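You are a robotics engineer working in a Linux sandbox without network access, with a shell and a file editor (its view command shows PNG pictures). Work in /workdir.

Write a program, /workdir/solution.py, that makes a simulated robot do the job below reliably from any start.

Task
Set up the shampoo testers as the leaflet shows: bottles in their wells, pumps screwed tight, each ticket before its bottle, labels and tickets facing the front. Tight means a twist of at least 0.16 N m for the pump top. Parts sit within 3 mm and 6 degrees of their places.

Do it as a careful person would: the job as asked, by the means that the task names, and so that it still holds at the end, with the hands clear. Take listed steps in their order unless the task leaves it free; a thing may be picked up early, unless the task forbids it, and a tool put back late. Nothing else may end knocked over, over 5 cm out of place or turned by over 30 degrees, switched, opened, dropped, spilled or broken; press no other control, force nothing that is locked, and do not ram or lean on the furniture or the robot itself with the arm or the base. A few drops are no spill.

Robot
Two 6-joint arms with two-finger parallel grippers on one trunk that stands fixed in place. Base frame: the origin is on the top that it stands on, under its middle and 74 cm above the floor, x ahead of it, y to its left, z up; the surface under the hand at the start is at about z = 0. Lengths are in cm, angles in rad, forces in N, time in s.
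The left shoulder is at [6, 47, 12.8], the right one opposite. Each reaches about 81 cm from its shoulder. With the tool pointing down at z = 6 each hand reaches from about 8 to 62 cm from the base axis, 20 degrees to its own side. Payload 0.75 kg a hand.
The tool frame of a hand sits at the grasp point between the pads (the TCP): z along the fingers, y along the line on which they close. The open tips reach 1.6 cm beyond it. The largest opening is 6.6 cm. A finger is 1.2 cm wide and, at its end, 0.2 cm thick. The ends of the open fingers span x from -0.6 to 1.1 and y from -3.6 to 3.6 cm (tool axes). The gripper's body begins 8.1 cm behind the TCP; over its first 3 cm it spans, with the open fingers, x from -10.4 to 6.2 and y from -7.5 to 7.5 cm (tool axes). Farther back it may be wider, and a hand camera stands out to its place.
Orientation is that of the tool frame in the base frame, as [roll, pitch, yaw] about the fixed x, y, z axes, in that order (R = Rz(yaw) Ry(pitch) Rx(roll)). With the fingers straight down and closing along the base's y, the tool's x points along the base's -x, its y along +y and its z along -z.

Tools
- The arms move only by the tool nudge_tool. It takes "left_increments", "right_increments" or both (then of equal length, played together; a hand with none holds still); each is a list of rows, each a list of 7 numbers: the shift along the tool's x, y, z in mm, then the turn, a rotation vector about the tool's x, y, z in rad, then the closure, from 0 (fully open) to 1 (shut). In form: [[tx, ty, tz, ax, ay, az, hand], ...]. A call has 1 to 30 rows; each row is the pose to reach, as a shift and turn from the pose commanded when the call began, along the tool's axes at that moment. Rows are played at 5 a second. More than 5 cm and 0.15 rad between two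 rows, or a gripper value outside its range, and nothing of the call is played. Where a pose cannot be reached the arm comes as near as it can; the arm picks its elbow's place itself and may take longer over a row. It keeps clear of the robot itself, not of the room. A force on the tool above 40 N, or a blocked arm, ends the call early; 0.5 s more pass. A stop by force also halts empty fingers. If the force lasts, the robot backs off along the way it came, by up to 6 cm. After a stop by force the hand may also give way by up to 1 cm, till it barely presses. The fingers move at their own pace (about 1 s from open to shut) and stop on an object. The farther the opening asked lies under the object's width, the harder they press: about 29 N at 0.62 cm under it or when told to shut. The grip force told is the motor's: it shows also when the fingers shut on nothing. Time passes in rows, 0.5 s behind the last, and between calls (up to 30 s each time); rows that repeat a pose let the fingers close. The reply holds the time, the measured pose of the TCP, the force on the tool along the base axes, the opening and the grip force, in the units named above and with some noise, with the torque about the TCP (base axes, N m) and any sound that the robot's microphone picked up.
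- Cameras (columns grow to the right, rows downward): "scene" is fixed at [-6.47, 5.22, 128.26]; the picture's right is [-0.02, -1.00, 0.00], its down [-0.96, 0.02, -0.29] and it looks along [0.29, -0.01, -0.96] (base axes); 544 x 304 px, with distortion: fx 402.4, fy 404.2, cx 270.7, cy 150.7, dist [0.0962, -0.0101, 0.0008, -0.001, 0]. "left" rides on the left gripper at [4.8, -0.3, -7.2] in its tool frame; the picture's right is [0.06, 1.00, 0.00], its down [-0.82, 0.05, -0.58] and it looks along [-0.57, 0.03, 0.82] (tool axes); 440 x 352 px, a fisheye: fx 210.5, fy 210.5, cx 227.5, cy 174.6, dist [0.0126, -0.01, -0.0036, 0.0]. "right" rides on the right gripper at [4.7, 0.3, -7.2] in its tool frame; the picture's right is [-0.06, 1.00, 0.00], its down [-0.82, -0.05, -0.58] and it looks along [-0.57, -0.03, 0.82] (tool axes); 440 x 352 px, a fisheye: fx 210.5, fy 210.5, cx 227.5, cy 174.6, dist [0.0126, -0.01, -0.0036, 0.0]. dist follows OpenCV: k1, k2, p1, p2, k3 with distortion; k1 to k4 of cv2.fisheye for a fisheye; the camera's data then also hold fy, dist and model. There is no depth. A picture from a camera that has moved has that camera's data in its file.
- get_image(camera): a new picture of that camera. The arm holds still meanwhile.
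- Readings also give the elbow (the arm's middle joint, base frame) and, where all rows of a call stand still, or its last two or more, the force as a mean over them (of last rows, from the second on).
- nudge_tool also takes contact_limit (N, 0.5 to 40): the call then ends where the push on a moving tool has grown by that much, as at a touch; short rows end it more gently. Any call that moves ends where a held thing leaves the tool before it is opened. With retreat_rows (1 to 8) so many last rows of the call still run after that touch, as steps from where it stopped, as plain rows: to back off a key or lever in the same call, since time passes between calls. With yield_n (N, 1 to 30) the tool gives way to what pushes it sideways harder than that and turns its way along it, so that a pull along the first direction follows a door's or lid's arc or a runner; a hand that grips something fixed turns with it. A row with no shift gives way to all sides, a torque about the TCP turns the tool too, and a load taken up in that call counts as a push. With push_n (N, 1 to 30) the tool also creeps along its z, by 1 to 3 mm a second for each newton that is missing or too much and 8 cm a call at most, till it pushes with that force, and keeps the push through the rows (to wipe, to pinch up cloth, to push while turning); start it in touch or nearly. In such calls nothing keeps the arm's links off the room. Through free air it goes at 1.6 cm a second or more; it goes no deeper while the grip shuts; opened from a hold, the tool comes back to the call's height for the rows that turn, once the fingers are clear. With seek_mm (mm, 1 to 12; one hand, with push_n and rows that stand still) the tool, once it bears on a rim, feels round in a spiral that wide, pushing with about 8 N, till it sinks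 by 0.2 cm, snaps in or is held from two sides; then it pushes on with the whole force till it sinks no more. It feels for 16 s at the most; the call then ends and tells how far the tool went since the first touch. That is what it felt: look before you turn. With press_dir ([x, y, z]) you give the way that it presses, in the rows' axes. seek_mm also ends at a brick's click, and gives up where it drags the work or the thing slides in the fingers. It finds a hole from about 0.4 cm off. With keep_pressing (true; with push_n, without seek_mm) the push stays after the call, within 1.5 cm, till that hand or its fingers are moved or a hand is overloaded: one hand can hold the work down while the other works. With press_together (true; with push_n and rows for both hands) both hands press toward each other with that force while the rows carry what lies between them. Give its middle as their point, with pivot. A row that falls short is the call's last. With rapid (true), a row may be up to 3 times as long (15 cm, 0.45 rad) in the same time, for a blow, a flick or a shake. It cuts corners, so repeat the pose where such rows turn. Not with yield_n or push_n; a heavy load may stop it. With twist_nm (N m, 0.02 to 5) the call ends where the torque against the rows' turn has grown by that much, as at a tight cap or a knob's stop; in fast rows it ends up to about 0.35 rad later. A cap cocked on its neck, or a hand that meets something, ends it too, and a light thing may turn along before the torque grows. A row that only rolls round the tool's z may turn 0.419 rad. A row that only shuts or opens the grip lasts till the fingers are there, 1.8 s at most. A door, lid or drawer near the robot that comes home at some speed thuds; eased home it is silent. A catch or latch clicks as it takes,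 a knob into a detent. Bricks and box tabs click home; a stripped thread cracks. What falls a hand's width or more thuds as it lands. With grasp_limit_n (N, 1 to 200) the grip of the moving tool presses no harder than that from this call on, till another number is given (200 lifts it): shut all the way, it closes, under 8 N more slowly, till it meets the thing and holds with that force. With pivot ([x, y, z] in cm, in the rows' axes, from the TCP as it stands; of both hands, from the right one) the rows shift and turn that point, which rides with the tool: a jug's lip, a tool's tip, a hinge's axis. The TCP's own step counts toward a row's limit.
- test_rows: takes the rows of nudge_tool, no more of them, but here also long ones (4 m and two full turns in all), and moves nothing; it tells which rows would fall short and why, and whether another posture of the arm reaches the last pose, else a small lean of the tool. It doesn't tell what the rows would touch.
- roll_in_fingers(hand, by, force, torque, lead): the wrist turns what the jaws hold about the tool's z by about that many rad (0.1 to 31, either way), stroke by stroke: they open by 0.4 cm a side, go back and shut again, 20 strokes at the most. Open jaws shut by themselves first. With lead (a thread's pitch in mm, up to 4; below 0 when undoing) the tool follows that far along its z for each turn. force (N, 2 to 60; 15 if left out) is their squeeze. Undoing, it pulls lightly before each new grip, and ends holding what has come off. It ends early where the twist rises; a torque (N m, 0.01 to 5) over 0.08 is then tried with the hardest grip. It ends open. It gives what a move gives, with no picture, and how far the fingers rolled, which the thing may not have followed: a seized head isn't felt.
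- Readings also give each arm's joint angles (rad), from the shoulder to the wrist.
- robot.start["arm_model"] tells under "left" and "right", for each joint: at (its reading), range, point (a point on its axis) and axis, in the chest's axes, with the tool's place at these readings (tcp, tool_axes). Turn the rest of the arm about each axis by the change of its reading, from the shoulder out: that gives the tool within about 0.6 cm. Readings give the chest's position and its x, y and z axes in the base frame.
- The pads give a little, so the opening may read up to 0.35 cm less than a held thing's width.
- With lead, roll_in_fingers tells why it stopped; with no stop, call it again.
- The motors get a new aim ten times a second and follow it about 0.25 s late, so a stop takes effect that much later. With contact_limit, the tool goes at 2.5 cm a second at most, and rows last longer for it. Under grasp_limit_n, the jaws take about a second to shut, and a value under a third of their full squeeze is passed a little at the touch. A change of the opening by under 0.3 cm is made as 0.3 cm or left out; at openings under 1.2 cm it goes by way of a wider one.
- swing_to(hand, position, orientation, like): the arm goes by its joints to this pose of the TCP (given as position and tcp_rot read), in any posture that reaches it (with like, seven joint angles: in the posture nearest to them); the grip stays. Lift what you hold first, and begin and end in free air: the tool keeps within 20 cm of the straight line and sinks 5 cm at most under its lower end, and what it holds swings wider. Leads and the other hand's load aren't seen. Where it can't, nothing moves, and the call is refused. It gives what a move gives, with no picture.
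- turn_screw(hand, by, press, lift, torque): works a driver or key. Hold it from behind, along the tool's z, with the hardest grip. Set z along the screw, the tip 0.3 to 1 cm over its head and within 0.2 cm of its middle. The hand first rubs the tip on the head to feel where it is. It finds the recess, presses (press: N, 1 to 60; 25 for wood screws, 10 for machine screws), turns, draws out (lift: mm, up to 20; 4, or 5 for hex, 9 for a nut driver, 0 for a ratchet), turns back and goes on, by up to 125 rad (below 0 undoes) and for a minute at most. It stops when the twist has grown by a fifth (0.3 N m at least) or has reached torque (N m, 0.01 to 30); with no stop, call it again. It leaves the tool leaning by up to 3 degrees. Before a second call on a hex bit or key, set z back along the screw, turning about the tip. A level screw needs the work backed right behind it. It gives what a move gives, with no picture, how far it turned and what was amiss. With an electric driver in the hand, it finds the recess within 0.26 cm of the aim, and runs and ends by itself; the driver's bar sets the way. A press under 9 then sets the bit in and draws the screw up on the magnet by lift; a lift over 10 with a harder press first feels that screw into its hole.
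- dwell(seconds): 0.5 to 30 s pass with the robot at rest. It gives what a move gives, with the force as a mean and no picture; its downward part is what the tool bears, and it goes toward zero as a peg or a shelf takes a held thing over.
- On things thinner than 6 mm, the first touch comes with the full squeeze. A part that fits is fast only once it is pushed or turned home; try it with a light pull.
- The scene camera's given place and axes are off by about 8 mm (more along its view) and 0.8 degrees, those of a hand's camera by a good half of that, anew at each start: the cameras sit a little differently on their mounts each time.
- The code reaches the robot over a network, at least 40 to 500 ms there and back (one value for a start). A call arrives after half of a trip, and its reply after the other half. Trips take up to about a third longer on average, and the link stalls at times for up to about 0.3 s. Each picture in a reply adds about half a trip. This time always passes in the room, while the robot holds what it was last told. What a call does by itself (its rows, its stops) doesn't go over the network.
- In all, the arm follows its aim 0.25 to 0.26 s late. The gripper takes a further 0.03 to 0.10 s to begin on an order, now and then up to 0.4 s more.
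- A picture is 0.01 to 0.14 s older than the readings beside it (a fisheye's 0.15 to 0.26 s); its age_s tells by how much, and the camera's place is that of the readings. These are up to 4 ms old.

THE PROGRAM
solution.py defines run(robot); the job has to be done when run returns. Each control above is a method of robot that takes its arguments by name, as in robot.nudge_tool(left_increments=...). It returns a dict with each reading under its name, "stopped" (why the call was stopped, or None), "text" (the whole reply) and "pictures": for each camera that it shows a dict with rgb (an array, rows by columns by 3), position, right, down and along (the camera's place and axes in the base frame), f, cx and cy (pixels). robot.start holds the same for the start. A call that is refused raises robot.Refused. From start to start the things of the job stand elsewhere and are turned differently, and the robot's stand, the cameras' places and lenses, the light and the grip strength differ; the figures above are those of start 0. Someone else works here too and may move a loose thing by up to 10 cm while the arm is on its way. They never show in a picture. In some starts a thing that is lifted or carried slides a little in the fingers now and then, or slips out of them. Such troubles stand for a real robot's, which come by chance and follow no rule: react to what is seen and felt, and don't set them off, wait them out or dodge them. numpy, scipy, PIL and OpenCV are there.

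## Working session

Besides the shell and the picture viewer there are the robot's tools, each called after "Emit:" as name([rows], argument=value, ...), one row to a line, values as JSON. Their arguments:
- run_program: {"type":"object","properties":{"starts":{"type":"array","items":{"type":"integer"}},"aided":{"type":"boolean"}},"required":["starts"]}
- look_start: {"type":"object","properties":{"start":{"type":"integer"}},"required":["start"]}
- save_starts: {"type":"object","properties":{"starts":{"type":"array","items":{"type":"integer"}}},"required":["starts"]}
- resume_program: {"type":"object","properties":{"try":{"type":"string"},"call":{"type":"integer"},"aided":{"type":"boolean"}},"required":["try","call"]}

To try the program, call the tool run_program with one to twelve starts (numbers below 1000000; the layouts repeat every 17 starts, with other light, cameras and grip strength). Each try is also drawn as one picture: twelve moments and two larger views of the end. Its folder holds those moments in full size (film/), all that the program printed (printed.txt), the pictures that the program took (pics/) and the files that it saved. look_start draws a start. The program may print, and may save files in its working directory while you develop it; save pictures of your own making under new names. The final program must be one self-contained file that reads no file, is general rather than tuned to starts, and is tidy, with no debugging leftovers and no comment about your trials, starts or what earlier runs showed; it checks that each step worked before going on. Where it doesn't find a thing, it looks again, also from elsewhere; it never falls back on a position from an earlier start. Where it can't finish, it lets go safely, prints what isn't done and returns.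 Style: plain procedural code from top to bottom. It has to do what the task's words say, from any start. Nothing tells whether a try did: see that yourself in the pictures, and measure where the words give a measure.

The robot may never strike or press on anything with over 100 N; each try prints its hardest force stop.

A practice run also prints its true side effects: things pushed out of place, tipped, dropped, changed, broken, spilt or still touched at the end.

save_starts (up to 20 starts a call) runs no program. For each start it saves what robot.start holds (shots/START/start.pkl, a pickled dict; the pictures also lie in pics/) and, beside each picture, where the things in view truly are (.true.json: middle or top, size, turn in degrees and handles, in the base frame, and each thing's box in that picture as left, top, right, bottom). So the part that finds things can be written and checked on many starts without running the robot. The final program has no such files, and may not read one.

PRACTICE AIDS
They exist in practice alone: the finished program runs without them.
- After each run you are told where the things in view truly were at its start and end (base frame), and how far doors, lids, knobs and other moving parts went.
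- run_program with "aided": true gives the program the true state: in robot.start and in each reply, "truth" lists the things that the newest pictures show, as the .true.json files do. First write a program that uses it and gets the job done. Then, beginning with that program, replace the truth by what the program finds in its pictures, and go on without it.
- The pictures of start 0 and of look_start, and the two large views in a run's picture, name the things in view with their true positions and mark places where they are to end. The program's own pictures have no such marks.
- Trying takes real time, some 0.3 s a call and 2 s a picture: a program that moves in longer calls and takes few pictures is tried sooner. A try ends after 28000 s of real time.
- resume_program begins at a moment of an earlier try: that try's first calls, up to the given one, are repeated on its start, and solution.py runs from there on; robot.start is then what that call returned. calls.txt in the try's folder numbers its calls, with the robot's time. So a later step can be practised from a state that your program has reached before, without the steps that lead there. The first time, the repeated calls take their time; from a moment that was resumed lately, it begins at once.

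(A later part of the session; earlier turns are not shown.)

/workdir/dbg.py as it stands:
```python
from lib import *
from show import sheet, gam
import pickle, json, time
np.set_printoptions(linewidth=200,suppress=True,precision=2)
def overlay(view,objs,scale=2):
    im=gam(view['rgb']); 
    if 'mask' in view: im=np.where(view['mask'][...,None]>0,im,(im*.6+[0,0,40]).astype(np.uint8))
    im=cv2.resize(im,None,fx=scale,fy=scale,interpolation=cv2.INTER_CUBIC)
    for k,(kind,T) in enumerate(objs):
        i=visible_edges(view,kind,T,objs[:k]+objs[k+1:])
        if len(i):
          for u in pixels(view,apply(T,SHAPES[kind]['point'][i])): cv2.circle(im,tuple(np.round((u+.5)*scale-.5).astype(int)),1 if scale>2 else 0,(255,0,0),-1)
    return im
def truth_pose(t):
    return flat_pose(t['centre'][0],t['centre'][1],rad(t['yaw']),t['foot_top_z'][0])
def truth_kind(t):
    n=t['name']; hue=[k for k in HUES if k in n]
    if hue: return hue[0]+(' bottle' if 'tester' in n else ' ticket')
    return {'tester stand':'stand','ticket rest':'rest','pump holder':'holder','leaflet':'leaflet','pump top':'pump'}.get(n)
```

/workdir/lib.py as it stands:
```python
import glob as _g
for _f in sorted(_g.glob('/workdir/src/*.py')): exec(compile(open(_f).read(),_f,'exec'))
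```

```bash
cd /workdir && cat src/l_handle.py src/m_screw.py
```

```text
# ---------------------------------------------------------------- picking up and putting down

GRIP_FORCE = {'bottle': 20, 'ticket': 30, 'pump': 20}
INSIDE = {'bottle': 1.7, 'ticket': 1, 'pump': 1.2}
DIPS = {'ticket': [(0, 0), (0, 0), (-.2, 0), (.2, 0), (0, -.1), (0, .1), (-.2, -.1), (.2, .1),
                   (-.2, .1), (.2, -.1), (-.4, 0), (.4, 0)],
        'pump': [(0, 0), (0, 0), (-.2, 0), (.2, 0), (-.1, .17), (.1, -.17), (.1, .17), (-.1, -.17)]}
GRIP_PLAY = spread(.15, (2, 4, 2))
SEAT_PLAY = {'bottle': spread((.12, .12, .05), (.7, .7, 2.5)), 'pump': spread((.1, .1, .3), (1.5, 1.5, 4)),
             'ticket': spread((.12, .05, .05), (2, .7, 1))}


def grasp_pose(name, plan):
    """The pose of the tool for the planned grasp. A pump's roll plays no part in it."""
    T = place(name)
    if 'pump' in name:
        T = T @ pose(rz(yaw_of(inv(T) @ plan['start'])))
    return T @ plan['grasp']['T']


def back_off(robot, side, distance=APPROACH):
    slide(robot, side, place(side) @ shift(z=-distance))


def let_go(robot, side, opening):
    """Lowers what the hand holds as far as it can and lets go. That has to be looked for again."""
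    name, room = load_of(side), obstacles(side)
    if name and not hands[side]['emptied']:
        load, width = load_spheres(side) + [0, 0, 0, .6], nodes[side + ' arm']['opening']
        lower_poses = (shift(z=-depth) @ place(side) for depth in np.arange(.5, 60, .5))
        for T in list(takewhile(lambda T: ease(side, [T], width, room, load), lower_poses))[-1:]:
            slide(robot, side, T)
    relax(robot, side)
    set_opening(robot, side, opening)
    if name:
        lose(name)
    back_off(robot, side)


def is_held(plan):
    side, width = plan['side'], plan['grasp']['width']
    return not hands[side]['emptied'] and nodes[side + ' arm']['opening'] > max(width - .9, .06)


def close_in(robot, name, plan):
    """Brings the open fingers round the part by sight. Tells whether they got there."""
    side, planned = plan['side'], grasp_pose(name, plan)
    set_opening(robot, side, plan['grasp']['opening'])
    if not travel(robot, side, planned @ shift(z=-APPROACH)):
        return False
    for back, tolerance, least in ((2.6, .3, .47), (0, .16, .33)):
        if name not in look(robot, side, ['rest'] * (nodes[name]['parent'] == 'rest') + [name], least)['found']:
            lose(name)
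        distance, angle = apart(planned, grasp_pose(name, plan))
        if (not is_known(name) or distance > 1 or angle > .2
                or not reach(robot, side, grasp_pose(name, plan) @ shift(z=-back), tolerance)):
            slide(robot, side, planned @ shift(z=-APPROACH))
            return False
    return True


def note_grip(name, side):
    """The part now moves with the hand. A ticket lies square in the middle between the fingers."""
    T = relative(name, side)
    A = adjoint(inv(T))
    attach(name, side, A @ GRIP_PLAY @ A.T)
    if 'ticket' in name:
        across = T[:3, abs(T[1, :3]).argmax()]
        T = pose(turn(np.cross(across, [0, np.sign(across[1]), 0]))) @ T
        add_node(name, shift(y=-T[1, 3]) @ T, A @ spread((.15, .03, .15), (.3, 2, .3)) @ A.T, side, name)


def pick_up(robot, name, plan):
    """Tells whether the part is now in the hand and lifted."""
    side, grasp = plan['side'], plan['grasp']
    if not close_in(robot, name, plan):
        return False
    opening = set_opening(robot, side, 0, grasp_limit_n=GRIP_FORCE[family(name)])[side + '_opening']
    note_grip(name, side)
    if abs(opening - grasp['width']) < .5 and is_held(plan):
        slide(robot, side, shift(z=LIFT[family(name)]) @ place(side))
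        if is_held(plan):
            look(robot, side, [name], .4)
            return True
    let_go(robot, side, grasp['opening'])
    return False


def tool_over(name, plan, height):
    """The pose of the tool that holds the part this high over its next place.

    A pump keeps the planned roll of the hand, and on the top it levels itself."""
    T = shift(z=height) @ place(plan['support']) @ plan['to']
    if 'pump' in name:
        if not plan['support']:
            return T @ plan['grasp']['T']
        T = T @ pose(rz(yaw_of(plan['grasp']['T'] @ nodes[name]['T'])))
    return T @ inv(nodes[name]['T'])


def offset_of(name, plan):
    return (place(name) - place(plan['support']) @ plan['to'])[:3, 3]


def look_at_load(robot, name, plan):
    """Looks at the held part and its next support. Returns which of them were seen.

    Of a ticket, the holding hand sees how it stands across its slot, the watching hand the rest."""
    side, support = plan['side'], plan['support']
    loosen(name, slack_of(name) / 16 if 'ticket' in name else spread(.05, 1))
    seen = set(look(robot, side, [name] + [support] * bool(support), .4)['found'])
    if plan['watched']:
        loosen(OTHER[side], spread(.2, .4))
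        view = snapshot(robot, OTHER[side])
        if track(view, support, .4)['good'] and track(view, name, .4, slack_of(name))['good']:
            seen.add(name)
    return seen


def line_up(robot, name, plan, height):
    """Corrects the pose of the held part over its place. Tells whether it could do so by sight."""
    unseen = {name} if 'pump' in name else {name, plan['support']} - {None}
    for attempt in range(3):
        if is_held(plan) and (unseen or attempt < 2):
            unseen -= look_at_load(robot, name, plan)
            reach(robot, plan['side'], tool_over(name, plan, height + 1.5 * bool(unseen)), .1)
    return is_held(plan) and not unseen


def lower(robot, name, plan, height):
    """Lowers the held part, aiming a little deeper. Tells whether it has come down that far."""
    if is_held(plan):
        slide(robot, plan['side'], tool_over(name, plan, height - .4), .7)
    return is_held(plan) and offset_of(name, plan)[2] < height + .45


def feel_in(robot, side):
    """Lets the held part feel for its hole while pressing lightly downwards."""
    relax(robot, side)
    down = place(side)[:3, :3].T @ [0, 0, -1]
    send(robot, side, [hands[side]['command']] * 3, push_n=6, seek_mm=3, press_dir=down.tolist())
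    get_in_step(robot, side)


def dip_in(robot, name, plan, high, low):
    """Dips the held part lightly at its place and round about, making up for the arm's drift.

    Tells whether it has come down from the one height to the other."""
    drift = np.zeros(3)
    for x, y in DIPS[family(name)]:
        aim = place(plan['support'])[:3, :2] @ [x, y]
        for height in (high, low):
            slide(robot, plan['side'], shift(*aim - drift) @ tool_over(name, plan, height), .6)
        miss = offset_of(name, plan) - aim
        if miss[2] < low + .3 or not is_held(plan):
            return is_held(plan)
        drift[:2] += .6 * np.clip(miss[:2], -.15, .15)
    return False


def insert(robot, name, plan):
    """Brings the held part from above into its well, slot or bottle. Tells whether it is in."""
    side, kind = plan['side'], family(name)
    for attempt in range(3):
        if not line_up(robot, name, plan, ENTRY[kind] - .4):
            break
        if kind == 'ticket':
            entered = dip_in(robot, name, plan, ENTRY[kind] - .3, INSIDE[kind] + .1)
            look_at_load(robot, name, plan)
            if entered and abs(place(name)[2, 0]) < .08:
                return True
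        elif kind == 'bottle' or lower(robot, name, plan, 3.4) and line_up(robot, name, plan, 3):
            if not lower(robot, name, plan, INSIDE[kind]) and attempt and is_held(plan):
                feel_in(robot, side)
            if is_held(plan) and offset_of(name, plan)[2] < INSIDE[kind] + .45:
                return True
        if is_held(plan):
            slide(robot, side, tool_over(name, plan, ENTRY[kind]), 1)
    return False


def put_down(robot, name, plan):
    """Carries the held part to its next place and lets go. Tells whether that went through."""
    side, kind, support = plan['side'], family(name), plan['support']
    upright = kind == 'bottle' and place(name)[2, 2] > .9
    if not any(is_held(plan) and travel(robot, side, tool_over(name, plan, height), upright=upright)
               for height in ((ENTRY[kind] + 2, ENTRY[kind]) if support else (LIFT[kind],))):
        return False
    plan = dict(plan, watched=kind == 'ticket' and watch_ticket(robot, OTHER[side], name))
    if not (insert(robot, name, plan) if support else
            kind == 'pump' or line_up(robot, name, plan, LIFT[kind] - .4)):
        return False
    lower(robot, name, plan, 0)
    relax(robot, side)
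    set_opening(robot, side, plan['grasp']['opening'])
    T = plan['to']
    if kind == 'pump' and support:
        T = flat_pose(0, 0, yaw_of(relative(name, support)), T[2, 3] + .25)
        belief['screwed'][support] = 0
        belief['tight'].discard(support)
    add_node(name, T, SEAT_PLAY[kind], support, nodes[name]['kind'])
    back_off(robot, side)
    seen = look(robot, OTHER[side] if plan['watched'] else side, [name], .45)['found']
    if not seen and not look_closely(robot, name, []):
        lose(name)
    return True


def put_aside(robot, name, plan):
    """Puts the held part down wherever the arm can. Tells whether it did."""
    side, support = plan['side'], 'rest' if 'ticket' in name else None
    grasp, room = dict(plan['grasp'], T=inv(nodes[name]['T'])), obstacles(side)
    places = (X for X in resting_places(name, room) if ease_at(side, name, grasp, X, 3.6, room) > .3)
    return any(put_down(robot, name, dict(plan, grasp=grasp, support=support, to=inv(place(support)) @ X))
               for X in islice(places, 3))


def move(robot, name, plan):
    """One planned move. If the part cannot be put down as planned, it goes back or aside."""
    side, grasp = plan['side'], plan['grasp']
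    back = dict(plan, support=nodes[name]['parent'], to=nodes[name]['T'])
    if not pick_up(robot, name, plan):
        belief['failed'].append((side, plan['start'] @ grasp['T']))
    elif not put_down(robot, name, plan):
        if is_held(plan):
            belief['failed'].append((side, place(plan['support']) @ plan['to'] @ grasp['T']))
        if is_held(plan) and (put_down(robot, name, back) or put_aside(robot, name, plan)):
            recheck_fixtures(views_round(robot, place('stand')[:3, 3], 3, 33))
        else:
            let_go(robot, side, grasp['opening'])


def is_in_place(name, support, goal):
    if nodes[name]['parent'] != support:
        return False
    T = nodes[name]['T']
    if 'pump' in name:
        return norm(T[:2, 3]) < .9 and T[2, 3] < goal[2, 3] + 1.3 and T[2, 2] > .97
    distance, angle = apart(T, goal)
    return distance < .5 and angle < rad(8)


def put_in_place(robot, name, support, goals):
    """Brings a part to one of the goals, given in the frame of its support. Tells whether it did."""
    for _ in range(10):
        if not locate(robot, name):
            return False
        if is_in_place(name, support, goals[0]):
            return True
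        on_other_bottle = 'pump' in name and nodes[name]['parent'] not in (None, support)
        plan = not on_other_bottle and plan_move(name, support, goals)
        if not plan:
            return False
        move(robot, name, plan)
    return is_known(name) and is_in_place(name, support, goals[0])


# ---------------------------------------------------------------- screwing the pumps on
# The fingers take the collar from above, with the nozzle between them. Turns count clockwise.

SEATED, THREAD = 9.8, 4 * np.pi
COLLAR_GRIP, OVER_NOZZLE = 2.1, 3.8
ROLL_RANGE, LONGEST_ROLL, BENT_ELBOW = 2.65, 3.3, .56
BINDING, TIGHT = .13, .22


def over_pump(side, pump, height, roll):
    """The tool on the pump's axis with this roll of the wrist; it leans if it has to."""
    point = place(pump)[:3, 3] + [0, 0, COLLAR_GRIP + height]
    axis = unit(np.cross([0, 0, 1], SHOULDER[side] - point))
    for lean in rad(np.arange(0, 18, .25)):
        q = joints_for(side, pose(turn(lean * axis) @ DOWN, point))
        if q[2] > BENT_ELBOW:
            break
    q[5] = MIRROR[side] * roll
    return forward(side, q) @ nodes[side]['T']


def roll_of(side):
    return MIRROR[side] * true_joints(side)[5]


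def grip_roll(side, pump):
    """The roll that has the nozzle between the fingers and leaves the most room to turn."""
    x, y = (inv(over_pump(side, pump, 0, 0)) @ place(pump))[:2, 1]
    return max((np.arctan2(y, x) + ROLL_RANGE + .15) % np.pi - .15, 0) - ROLL_RANGE


def turn_pump(pump, angle):
    turn_node(pump, -angle, 'pump')
    bottle = nodes[pump]['parent']
    belief['screwed'][bottle] = belief['screwed'].get(bottle, 0) + angle


def see_nozzle(robot, side, pump):
    """From straight above, the nozzle shows white on the dark stand. Tells whether it did."""
    poses = sorted(viewpoints(side, apply(place(pump), [0, 0, 3]), 18, 6),
                   key=lambda T: norm(inverse(side, T) - true_joints(side)))
    if not any(travel(robot, side, T) for T in poses[:4]):
        return False
    nodes[pump]['kind'] = 'pump axis'
    view = look(robot, side, [nodes[pump]['parent'], pump], .45)
    angles = rad(np.arange(-180, 180, 3))
    nozzle = apply(front_face(0), patch_of((-.25, .25), 3.1, (1.9, 2.6)))
    rays = np.array([apply(place(pump) @ pose(rz(-a)), nozzle) for a in angles])
    white = sample(view['image'].min(2), pixels(view, rays)).mean(1)
    best = angles[white.argmax()]
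    elsewhere = white[abs(wrap(angles - best)) > .5].max()
    belief['nz'] = (white.max(), elsewhere, np.degrees(best))
    seen = len(view['found']) == 2 and white.max() > 1.3 * elsewhere
    turn_pump(pump, best * seen)
    return seen


def grip_collar(robot, side, pump):
    """Tells whether the fingers have come down round the pump and hold its collar."""
    roll = grip_roll(side, pump)
    if not travel(robot, side, over_pump(side, pump, OVER_NOZZLE, roll)):
        return False
    look(robot, side, [nodes[pump]['parent'], pump], .45)
    if all(reach(robot, side, over_pump(side, pump, height, roll), tolerance)
           for height, tolerance in ((OVER_NOZZLE - .6, .4), (0, .18))):
        reply = set_opening(robot, side, 0, grasp_limit_n=200)
        if abs(reply[side + '_opening'] - 2 * COLLAR_RADIUS) < .35:
            return True
    leave_collar(robot, side, pump)
    return False


def leave_collar(robot, side, pump):
    relax(robot, side)
    set_opening(robot, side, FULL_OPENING)
    loosen(pump, spread((.05, .05, .2), 1))
    loosen(nodes[pump]['parent'], spread((.1, .1, FIXED), (.5, .5, 3)))
    slide(robot, side, over_pump(side, pump, OVER_NOZZLE, roll_of(side)))


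def roll_hand(robot, side, angle, speed, twist):
    """Turns the hand about its own axis, bearing down a little. Tells whether the twist rose."""
    T = forward(side, true_joints(side))
    path = [inverse(side, shift(z=-.1 * a) @ T @ pose(rz(a))) for a in np.linspace(0, angle, 12)]
    return bool(play(robot, side, path, speed, driven=0, twist_nm=twist)['stopped'])


def seat_pump(robot, side, pump):
    """A gripped pump that stands cocked on the neck is dipped till it sinks over the thread."""
    bottle, T = nodes[pump]['parent'], nodes[pump]['T']
    seat = flat_pose(0, 0, yaw_of(T), SEATED)
    held = relative(bottle, side) @ pose(seat[:3, :3], apply(T, [0, 0, .5]) - [0, 0, .5])
    held[1, 3] = 0
    add_node(pump, held, GRIP_PLAY, side, 'pump')
    plan = dict(side=side, grasp=dict(T=inv(held), width=2 * COLLAR_RADIUS), support=bottle, to=seat)
    dip_in(robot, pump, plan, 1.1, .1)
    lower(robot, pump, plan, 0)
    add_node(pump, shift(z=.15) @ seat, SEAT_PLAY['pump'], bottle, 'pump')
    belief['screwed'][bottle] = 0


def screw(robot, side, pump):
    """One stroke: briskly till the thread binds, then slowly. Tells whether it ended tight."""
    start = roll_of(side)
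    tight = (roll_hand(robot, side, min(ROLL_RANGE - .2 - start, LONGEST_ROLL), 4.2, BINDING)
             and roll_hand(robot, side, np.clip(ROLL_RANGE - roll_of(side), 0, 1.2), 1.5, TIGHT)
             and belief['screwed'][nodes[pump]['parent']] + roll_of(side) - start > THREAD - 1.5)
    turn_pump(pump, roll_of(side) - start)
    return tight


def square_up(robot, side, pump):
    """Screwing turns the bottle in its well; it is turned back by the pump, which takes no force."""
    bottle = nodes[pump]['parent']
    for _ in range(3):
        loosen(bottle, spread((.05, .05, FIXED), (.5, .5, 3)))
        look(robot, side, [bottle], .45)
        askew = yaw_of(nodes[bottle]['T'])
        if abs(askew) < rad(1.2):
            break
        roll_hand(robot, side, np.clip(askew, -.12, .12), .8, BINDING)
        turn_node(bottle, -np.clip(askew, -.12, .12), bottle)


def tighten(robot, pump):
    """Screws a seated pump tight and leaves its bottle square. Tells whether both are so."""
    side = min(MIRROR, key=lambda s: norm(SHOULDER[s] - place(pump)[:3, 3]))
    bottle, misses = nodes[pump]['parent'], 0
    set_opening(robot, side, FULL_OPENING)
    for _ in range(16):
        if not see_nozzle(robot, side, pump):
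            misses += 1
            if misses == 3:
                lose(pump)
                break
        elif bottle in belief['tight'] and abs(yaw_of(nodes[bottle]['T'])) < rad(3):
            return True
        elif grip_collar(robot, side, pump):
            if nodes[pump]['T'][2, 3] > SEATED + .45:
                seat_pump(robot, side, pump)
            if bottle in belief['tight'] or screw(robot, side, pump):
                belief['tight'].add(bottle)
                square_up(robot, side, pump)
            leave_collar(robot, side, pump)
    return False
```

```bash
cd /workdir && cp -r src tmp/src_ctx11a && cat solution.py && cat anom.sh && cat rl.sh && cat harness.py
```

```text
import sys; sys.path.insert(0,'/workdir')
import harness, lib
def run(robot):
    harness.main(robot, lib.run)
#!/bin/bash
# anom.sh RUNPREFIX : oddities of each start
for d in runs/$1_start*; do echo "== ${d#runs/} $(grep -c 'dip ' $d/printed.txt) dips, moves $(grep -c ' pick_up [a-z]* [a-z0-9]* <' $d/printed.txt), $(grep -o 'VERDICT [A-Z]*' $d/printed.txt)"
grep -E 'False|lose|-> None|STOP|TEXT|failed|let_go|feel_in|put_aside|find_fallen|Traceback|Error|Not done|~([1-9]|0\.[7-9])' $d/printed.txt | grep -v ' roll ' | sed -E 's/^ *([0-9]+) +[0-9]+ +/\1 /; s/ est\[.*//' | cut -c1-${W:-130} | head -${N:-14}; done
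#!/bin/bash
# rl.sh RUN from to [all]
if [ -n "$4" ]; then F='settles'; else F='look#'; fi
grep -v '^$' runs/$1/printed.txt | awk -v a=$2 -v b=$3 '$1>=a && $1<=b' | grep -v "$F" | sed -E 's/^ *([0-9]+) +[0-9]+ /\1/' | cut -c1-${W:-160}
"""dev only: tracing, view log, checkpoints round the clean sources"""
import lib, pickle, time, functools, traceback
from lib import *
from dbg import truth_kind
np.set_printoptions(linewidth=200,suppress=True,precision=2)
LOG=[]; SETTLES=[]; S=dict(depth=0,robot=None)
class Counter:
    def __init__(s,robot,n=0): s.r=robot; s.n=n; s.start=robot.start; s.Refused=robot.Refused; s.truth={}; S['robot']=s
    def __getattr__(s,k):
        f=getattr(s.r,k)
        def g(**kw):
            out=f(**kw); s.n+=1
            if out.get('truth'): s.truth=out['truth']
            if out.get('stopped') and 'torque grew' not in out['stopped']: say('STOP',k,out['stopped'])
            for l in out['text'].split('\n'):
                if 'sound' in l or 'heard' in l or 'seek' in l or 'felt' in l: say('TEXT',l)
            return out
        return g
def say(*a): print(f"{S['robot'].n:4d} {belief.get('reply',{}).get('clock',0):5.0f} "+' '*S['depth'],*a,flush=True)
def brief(x):
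    if isinstance(x,str): return x
    if isinstance(x,(bool,np.bool_)) or x is None: return str(x)
    if isinstance(x,(float,np.floating,int)): return f'{x:.2f}'
    if isinstance(x,tuple) and all(isinstance(y,str) for y in x): return str(x)
    if isinstance(x,dict) and 'grasp' in x:
        G=x['grasp']['T']; return f"<{x['side']} tilt{np.degrees(np.arccos(-G[2,2])):.0f} w{x['grasp']['width']:.1f} c{x['cost']:.1f} {'final' if x['final'] else x['to'][:2,3]}>"
    return ''
def trace(name,before=True,args=True):
    f=getattr(lib,name)
    @functools.wraps(f)
    def g(*a,**k):
        text=name+' '+' '.join(filter(None,map(brief,a if args else a[:2])))
        if before: say(text); S['depth']+=1
        t=time.process_time()
        try: r=f(*a,**k)
        finally:
            if before: S['depth']-=1
        t=time.process_time()-t
        if not before or r is False or r is None and name=='plan_move': say(text if not before else name,'->',brief(r),f'({t:.0f}s)' if t>3 and not before else '')
        return r
    setattr(lib,name,g)
def true_rel(name,to='stand'):
    T={}
    for t in S['robot'].truth or []:
        k=truth_kind(t)
        if k and k!='pump': R=rz(rad(t['yaw'])); T[k]=(pose(R,t['centre']),t['tilt'],t['foot_top_z'])
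    if name in T and to in T:
        X=inv(T[to][0])@T[name][0]; return f"true[{X[0,3]:.2f} {X[1,3]:.2f} foot{T[name][2][0]} yaw{np.degrees(yaw_of(X)):.0f} tilt{T[name][1]}]"
    return ''
_track=lib.track
def track_(view,name,*a,**k):
    before=relative(name,nodes[name]['parent']); fit=_track(view,name,*a,**k); d=pose_step(inv(before)@relative(name,nodes[name]['parent']))
    view.setdefault('log',[]).append(f"{name[:8]}:{fit['quality']*100:.0f}/{fit['amount']:.0f}"+('' if fit['good'] else '!')+(f"~{norm(d[:3]):.1f},{np.degrees(norm(d[3:])):.0f}" if norm(d[:3])>.15 or norm(d[3:])>.04 else ''))
    return fit
lib.track=track_
_look=lib.look
def look_(robot,side,names,*a,**k):
    v=_look(robot,side,names,*a,**k); LOG.append(dict(h=side,pic={k:v[k] for k in('rgb','f','fy','cx','cy','dist','model')},pose=v['pose'],tag=str(robot.n),objs=surroundings(),mask=v['mask']))
    n=names[0] if names else None; extra=''
    if n and is_known(n) and nodes[n]['parent'] not in (None,'rest'):
        to=nodes[n]['parent'] if 'pump' in n and 'bottle' in nodes[n]['parent'] else 'stand'; X=relative(n,to)
        if norm(X[:2,3])<16: extra=f"est[{X[0,3]:.2f} {X[1,3]:.2f} {X[2,3]:.2f} yaw{np.degrees(yaw_of(X)):.0f} tilt{np.degrees(np.arccos(min(X[2,2],1))):.0f}] "+true_rel(n)
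    say(f'look#{len(LOG)-1}',*v.get('log',[]),extra); return v
lib.look=look_
_settle=lib.settle
def settle_(robot,side,T,*a,**k):
    n=robot.n; e=_settle(robot,side,T,*a,**k); SETTLES.append((e,robot.n-n,true_joints(side)[2]))
    if e>.25: say(f'settle {e:.2f}',pose_step(inv(T)@place(side))[:3])
    return e
lib.settle=settle_
def st(side,tag=''):
    r=belief['reply']; say(tag,'p',place(side)[:3,3],'F',np.array(r[side+'_force']),'M',np.array(r[side+'_wrist_torque']),'open',r[side+'_opening'],'g',r[side+'_gripper_force'])
def checkpoint(tag,**extra):
    pickle.dump((S['robot'].n,nodes,belief,hands,extra),open(f'cp_{tag}.pkl','wb')); say('checkpoint',tag)
def restore(robot,path):
    n,a,b,c,extra=pickle.load(open(path,'rb')); nodes.clear(); nodes.update(a); belief.clear(); belief.update(b); hands.clear(); hands.update(c); [h.setdefault('emptied',False) for h in hands.values()]; [belief.setdefault(k,v) for k,v in dict(failed=[],screwed={},tight=set()).items()]; robot.n=n; return extra
MOVES=[]
_send=lib.send
def send_(robot,side,commands,**o):
    import inspect as insp
    e=dict(n=robot.n,side=side,before=nodes[side+' arm']['read'].copy(),last=inverse(side,hands[side]['command']),cmd=[inverse(side,T) for T in commands],way=hands[side]['way'].copy(),bias=hands[side]['bias'].copy(),o=o,who=[f.function for f in insp.stack()[1:5]],load=load_of(side))
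    r=_send(robot,side,commands,**o); e.update(after=inverse(side,reading(r,side)),stopped=r['stopped'],F=r[side+'_force'],sag=sag(side,true_joints(side))); MOVES.append(e); return r
lib.send=send_
def save(): A=np.array(SETTLES+[(0,0,0)]); print('settles',len(A),'err pct',np.percentile(A[:,0],[50,75,90,100]),'calls',A[:,1].mean().round(1),{s:(hands[s]['friction']*1000).round() for s in hands}); pickle.dump(LOG,open('log.pkl','wb')); pickle.dump(MOVES,open('moves.pkl','wb'))
for n in ('explore','pick_up','put_down','put_in_place','study','let_go','feel_in','tighten','put_aside','inspect','free_pumps'):
    if hasattr(lib,n): trace(n)
for n in ('plan_move','lose','find','read_leaflet','recheck_fixtures'): trace(n,False)
_ff=lib.find_fallen
def ff_(views,name,area):
    t=time.process_time(); _ff(views,name,area); say('find_fallen',name,is_known(name),f"{belief['ff']:.2f}",*([place(name)[:3,3],place(name)[:3,2]] if is_known(name) else []),f'({time.process_time()-t:.0f}s)')
lib.find_fallen=ff_
for n in ('insert','locate'): pass
_lower=lib.lower
def lower_(robot,name,plan,h):
    r=_lower(robot,name,plan,h); say(f'lower {h} ->',r,f'{offset_of(name,plan)[2]:.2f}','Fz',belief['reply'][plan['side']+'_force'][2]); return r
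lib.lower=lower_
_roll=lib.roll_hand
def roll_(robot,side,angle,speed,twist):
    q=roll_of(side); r=_roll(robot,side,angle,speed,twist); R=belief['reply']; say(f"roll {angle:.2f}@{twist:.2f} did {roll_of(side)-q:.2f} {r} z{place(side)[2,3]:.2f} Mz{R[side+'_wrist_torque'][2]} open{R[side+'_opening']} g{R[side+'_gripper_force']}"); return r
lib.roll_hand=roll_
_sn=lib.see_nozzle
def sn_(robot,side,pump):
    r=_sn(robot,side,pump); T=nodes[pump]['T']; say('see_nozzle',r,np.array(belief.get('nz')),T[:3,3],f'yaw{np.degrees(yaw_of(T)):.0f} sum{belief["screwed"].get(nodes[pump]["parent"],0):.1f}',true_pump(pump)); return r
lib.see_nozzle=sn_
def true_pump(name):
    p=place(name)[:3,3]; c=[t for t in S['robot'].truth or [] if truth_kind(t)=='pump' and norm(np.array(t['centre'][:2])-p[:2])<2.5]
    s=[t for t in S['robot'].truth or [] if truth_kind(t)=='stand']
    return f"true[yaw{(c[0]['yaw']-s[0]['yaw']+180)%360-180:.0f} top{c[0]['foot_top_z'][1]} tilt{c[0]['tilt']}]" if c and s else ''
_go=lib.go_to
def go_(robot,side,T,**k):
    r=_go(robot,side,T,**k)
    e=apart(place(side),T)[0]
    if r and e>.6: say(f'go_to off {e:.2f}',pose_step(inv(T)@place(side))[:3])
    if not r: say('go_to failed',side,T[:3,3],'q',joints_for(side,T))
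    return r
lib.go_to=go_

def verdict(robot):
    robot.get_image(camera='scene'); T={}; pumps=[]
    for t in robot.truth or []:
        k=truth_kind(t)
        if k=='pump': pumps.append(t)
        elif k: T[k]=t
    if 'stand' not in T: return
    B=inv(flat_pose(*T['stand']['centre'][:2],rad(T['stand']['yaw']))); ok=True; out=[]
    for k,h in enumerate(('fig','olive','almond')):
        for part,goal in ((' bottle',[(k-1)*9.5,1.75,6.1]),(' ticket',[(k-1)*9.5,-4.65,4.2])):
            t=T.get(h+part)
            if not t: ok=False; out.append(h+part+' unseen'); continue
            d=norm(apply(B,t['centre'])-goal); y=(t['yaw']-T['stand']['yaw']+180)%360-180
            good=d<.33 and abs(y)<5.5 and t['tilt']<5.5; ok&=good; out.append(f"{h[0]}{part[1]} {d:.1f}/{y:.0f}/{t['tilt']}"+'!'*(not good))
        top=[p['foot_top_z'][1] for p in pumps if norm(apply(B,p['centre'])[:2]-[(k-1)*9.5,1.75])<1.3]
        good=bool(top) and 13.2<top[0]<13.46; ok&=good; out.append(f"{h[0]}p {top[0] if top else None}"+'!'*(not good))
    print('VERDICT','OK' if ok else 'FAIL',f"{belief['reply']['clock']:.0f}s {robot.n} calls",' '.join(out))
def main(robot,f,n=0):
    robot=Counter(robot,n)
    try: f(robot)
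    except Exception: traceback.print_exc(file=__import__('sys').stdout)
    try: verdict(robot)
    finally: save(); print('\n'*1500)

def auto_checkpoint(name):
    f=getattr(lib,name)
    def g(robot,*a,**k):
        pickle.dump((robot.n,nodes,belief,hands,{}),open(f'cp_{robot.n}.pkl','wb')); return f(robot,*a,**k)
    setattr(lib,name,g)
for n in ('put_in_place','tighten','move'): auto_checkpoint(n)
def resume(path):
    def f(robot):
        restore(robot,path); say('resumed',lib.do_steps(robot,dict(fig=-9.5,olive=0,almond=9.5)))
        for side in MIRROR: park(robot,side)
    return f
def tickets_only(path):
    def f(robot):
        restore(robot,path)
        for rnd in range(2):
            for k,h in enumerate(HUES): say('->',lib.put_in_place(robot,h+' ticket','stand',[shift((k-1)*9.5,SLOT_Y,SLOT_FLOOR)]))
            if not rnd: lib.inspect(robot)
        for side in MIRROR: park(robot,side)
    return f
trace('watch_ticket',False)

_lal=lib.look_at_load; _snap=lib.snapshot
def snap_(robot,camera): S['view']=_snap(robot,camera); return S['view']
lib.snapshot=snap_
def lal_(robot,name,plan):
    r=_lal(robot,name,plan)
    if plan['watched']:
        v=S['view']; LOG.append(dict(h=v['camera'],pic={k:v[k] for k in('rgb','f','fy','cx','cy','dist','model')},pose=v['pose'],tag=str(robot.n),objs=surroundings(),mask=v['mask'])); X=relative(name,'stand')
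        say(f'look#{len(LOG)-1} W',*v.get('log',[]),f"est[{X[0,3]:.2f} {X[1,3]:.2f} {X[2,3]:.2f} yaw{np.degrees(yaw_of(X)):.0f} tilt{np.degrees(np.arccos(min(X[2,2],1))):.0f}] "+true_rel(name))
    return r
lib.look_at_load=lal_

_oo=lib.offset_of
def oo_(name,plan):
    import inspect as insp
    r=_oo(name,plan)
    if insp.stack()[1].function=='dip_in': say('dip',place(plan['support'])[:3,:3].T@r,'Fz',belief['reply'][plan['side']+'_force'][2])
    return r
lib.offset_of=oo_
trace('seat_pump'); trace('locate',False); trace('confirm',False)
_fl=lib.find_label
def fl_(views,name):
    r=_fl(views,name); say('find_label',name,np.array(belief['plain']),'ok' if r else 'unclear'); return r
lib.find_label=fl_
```

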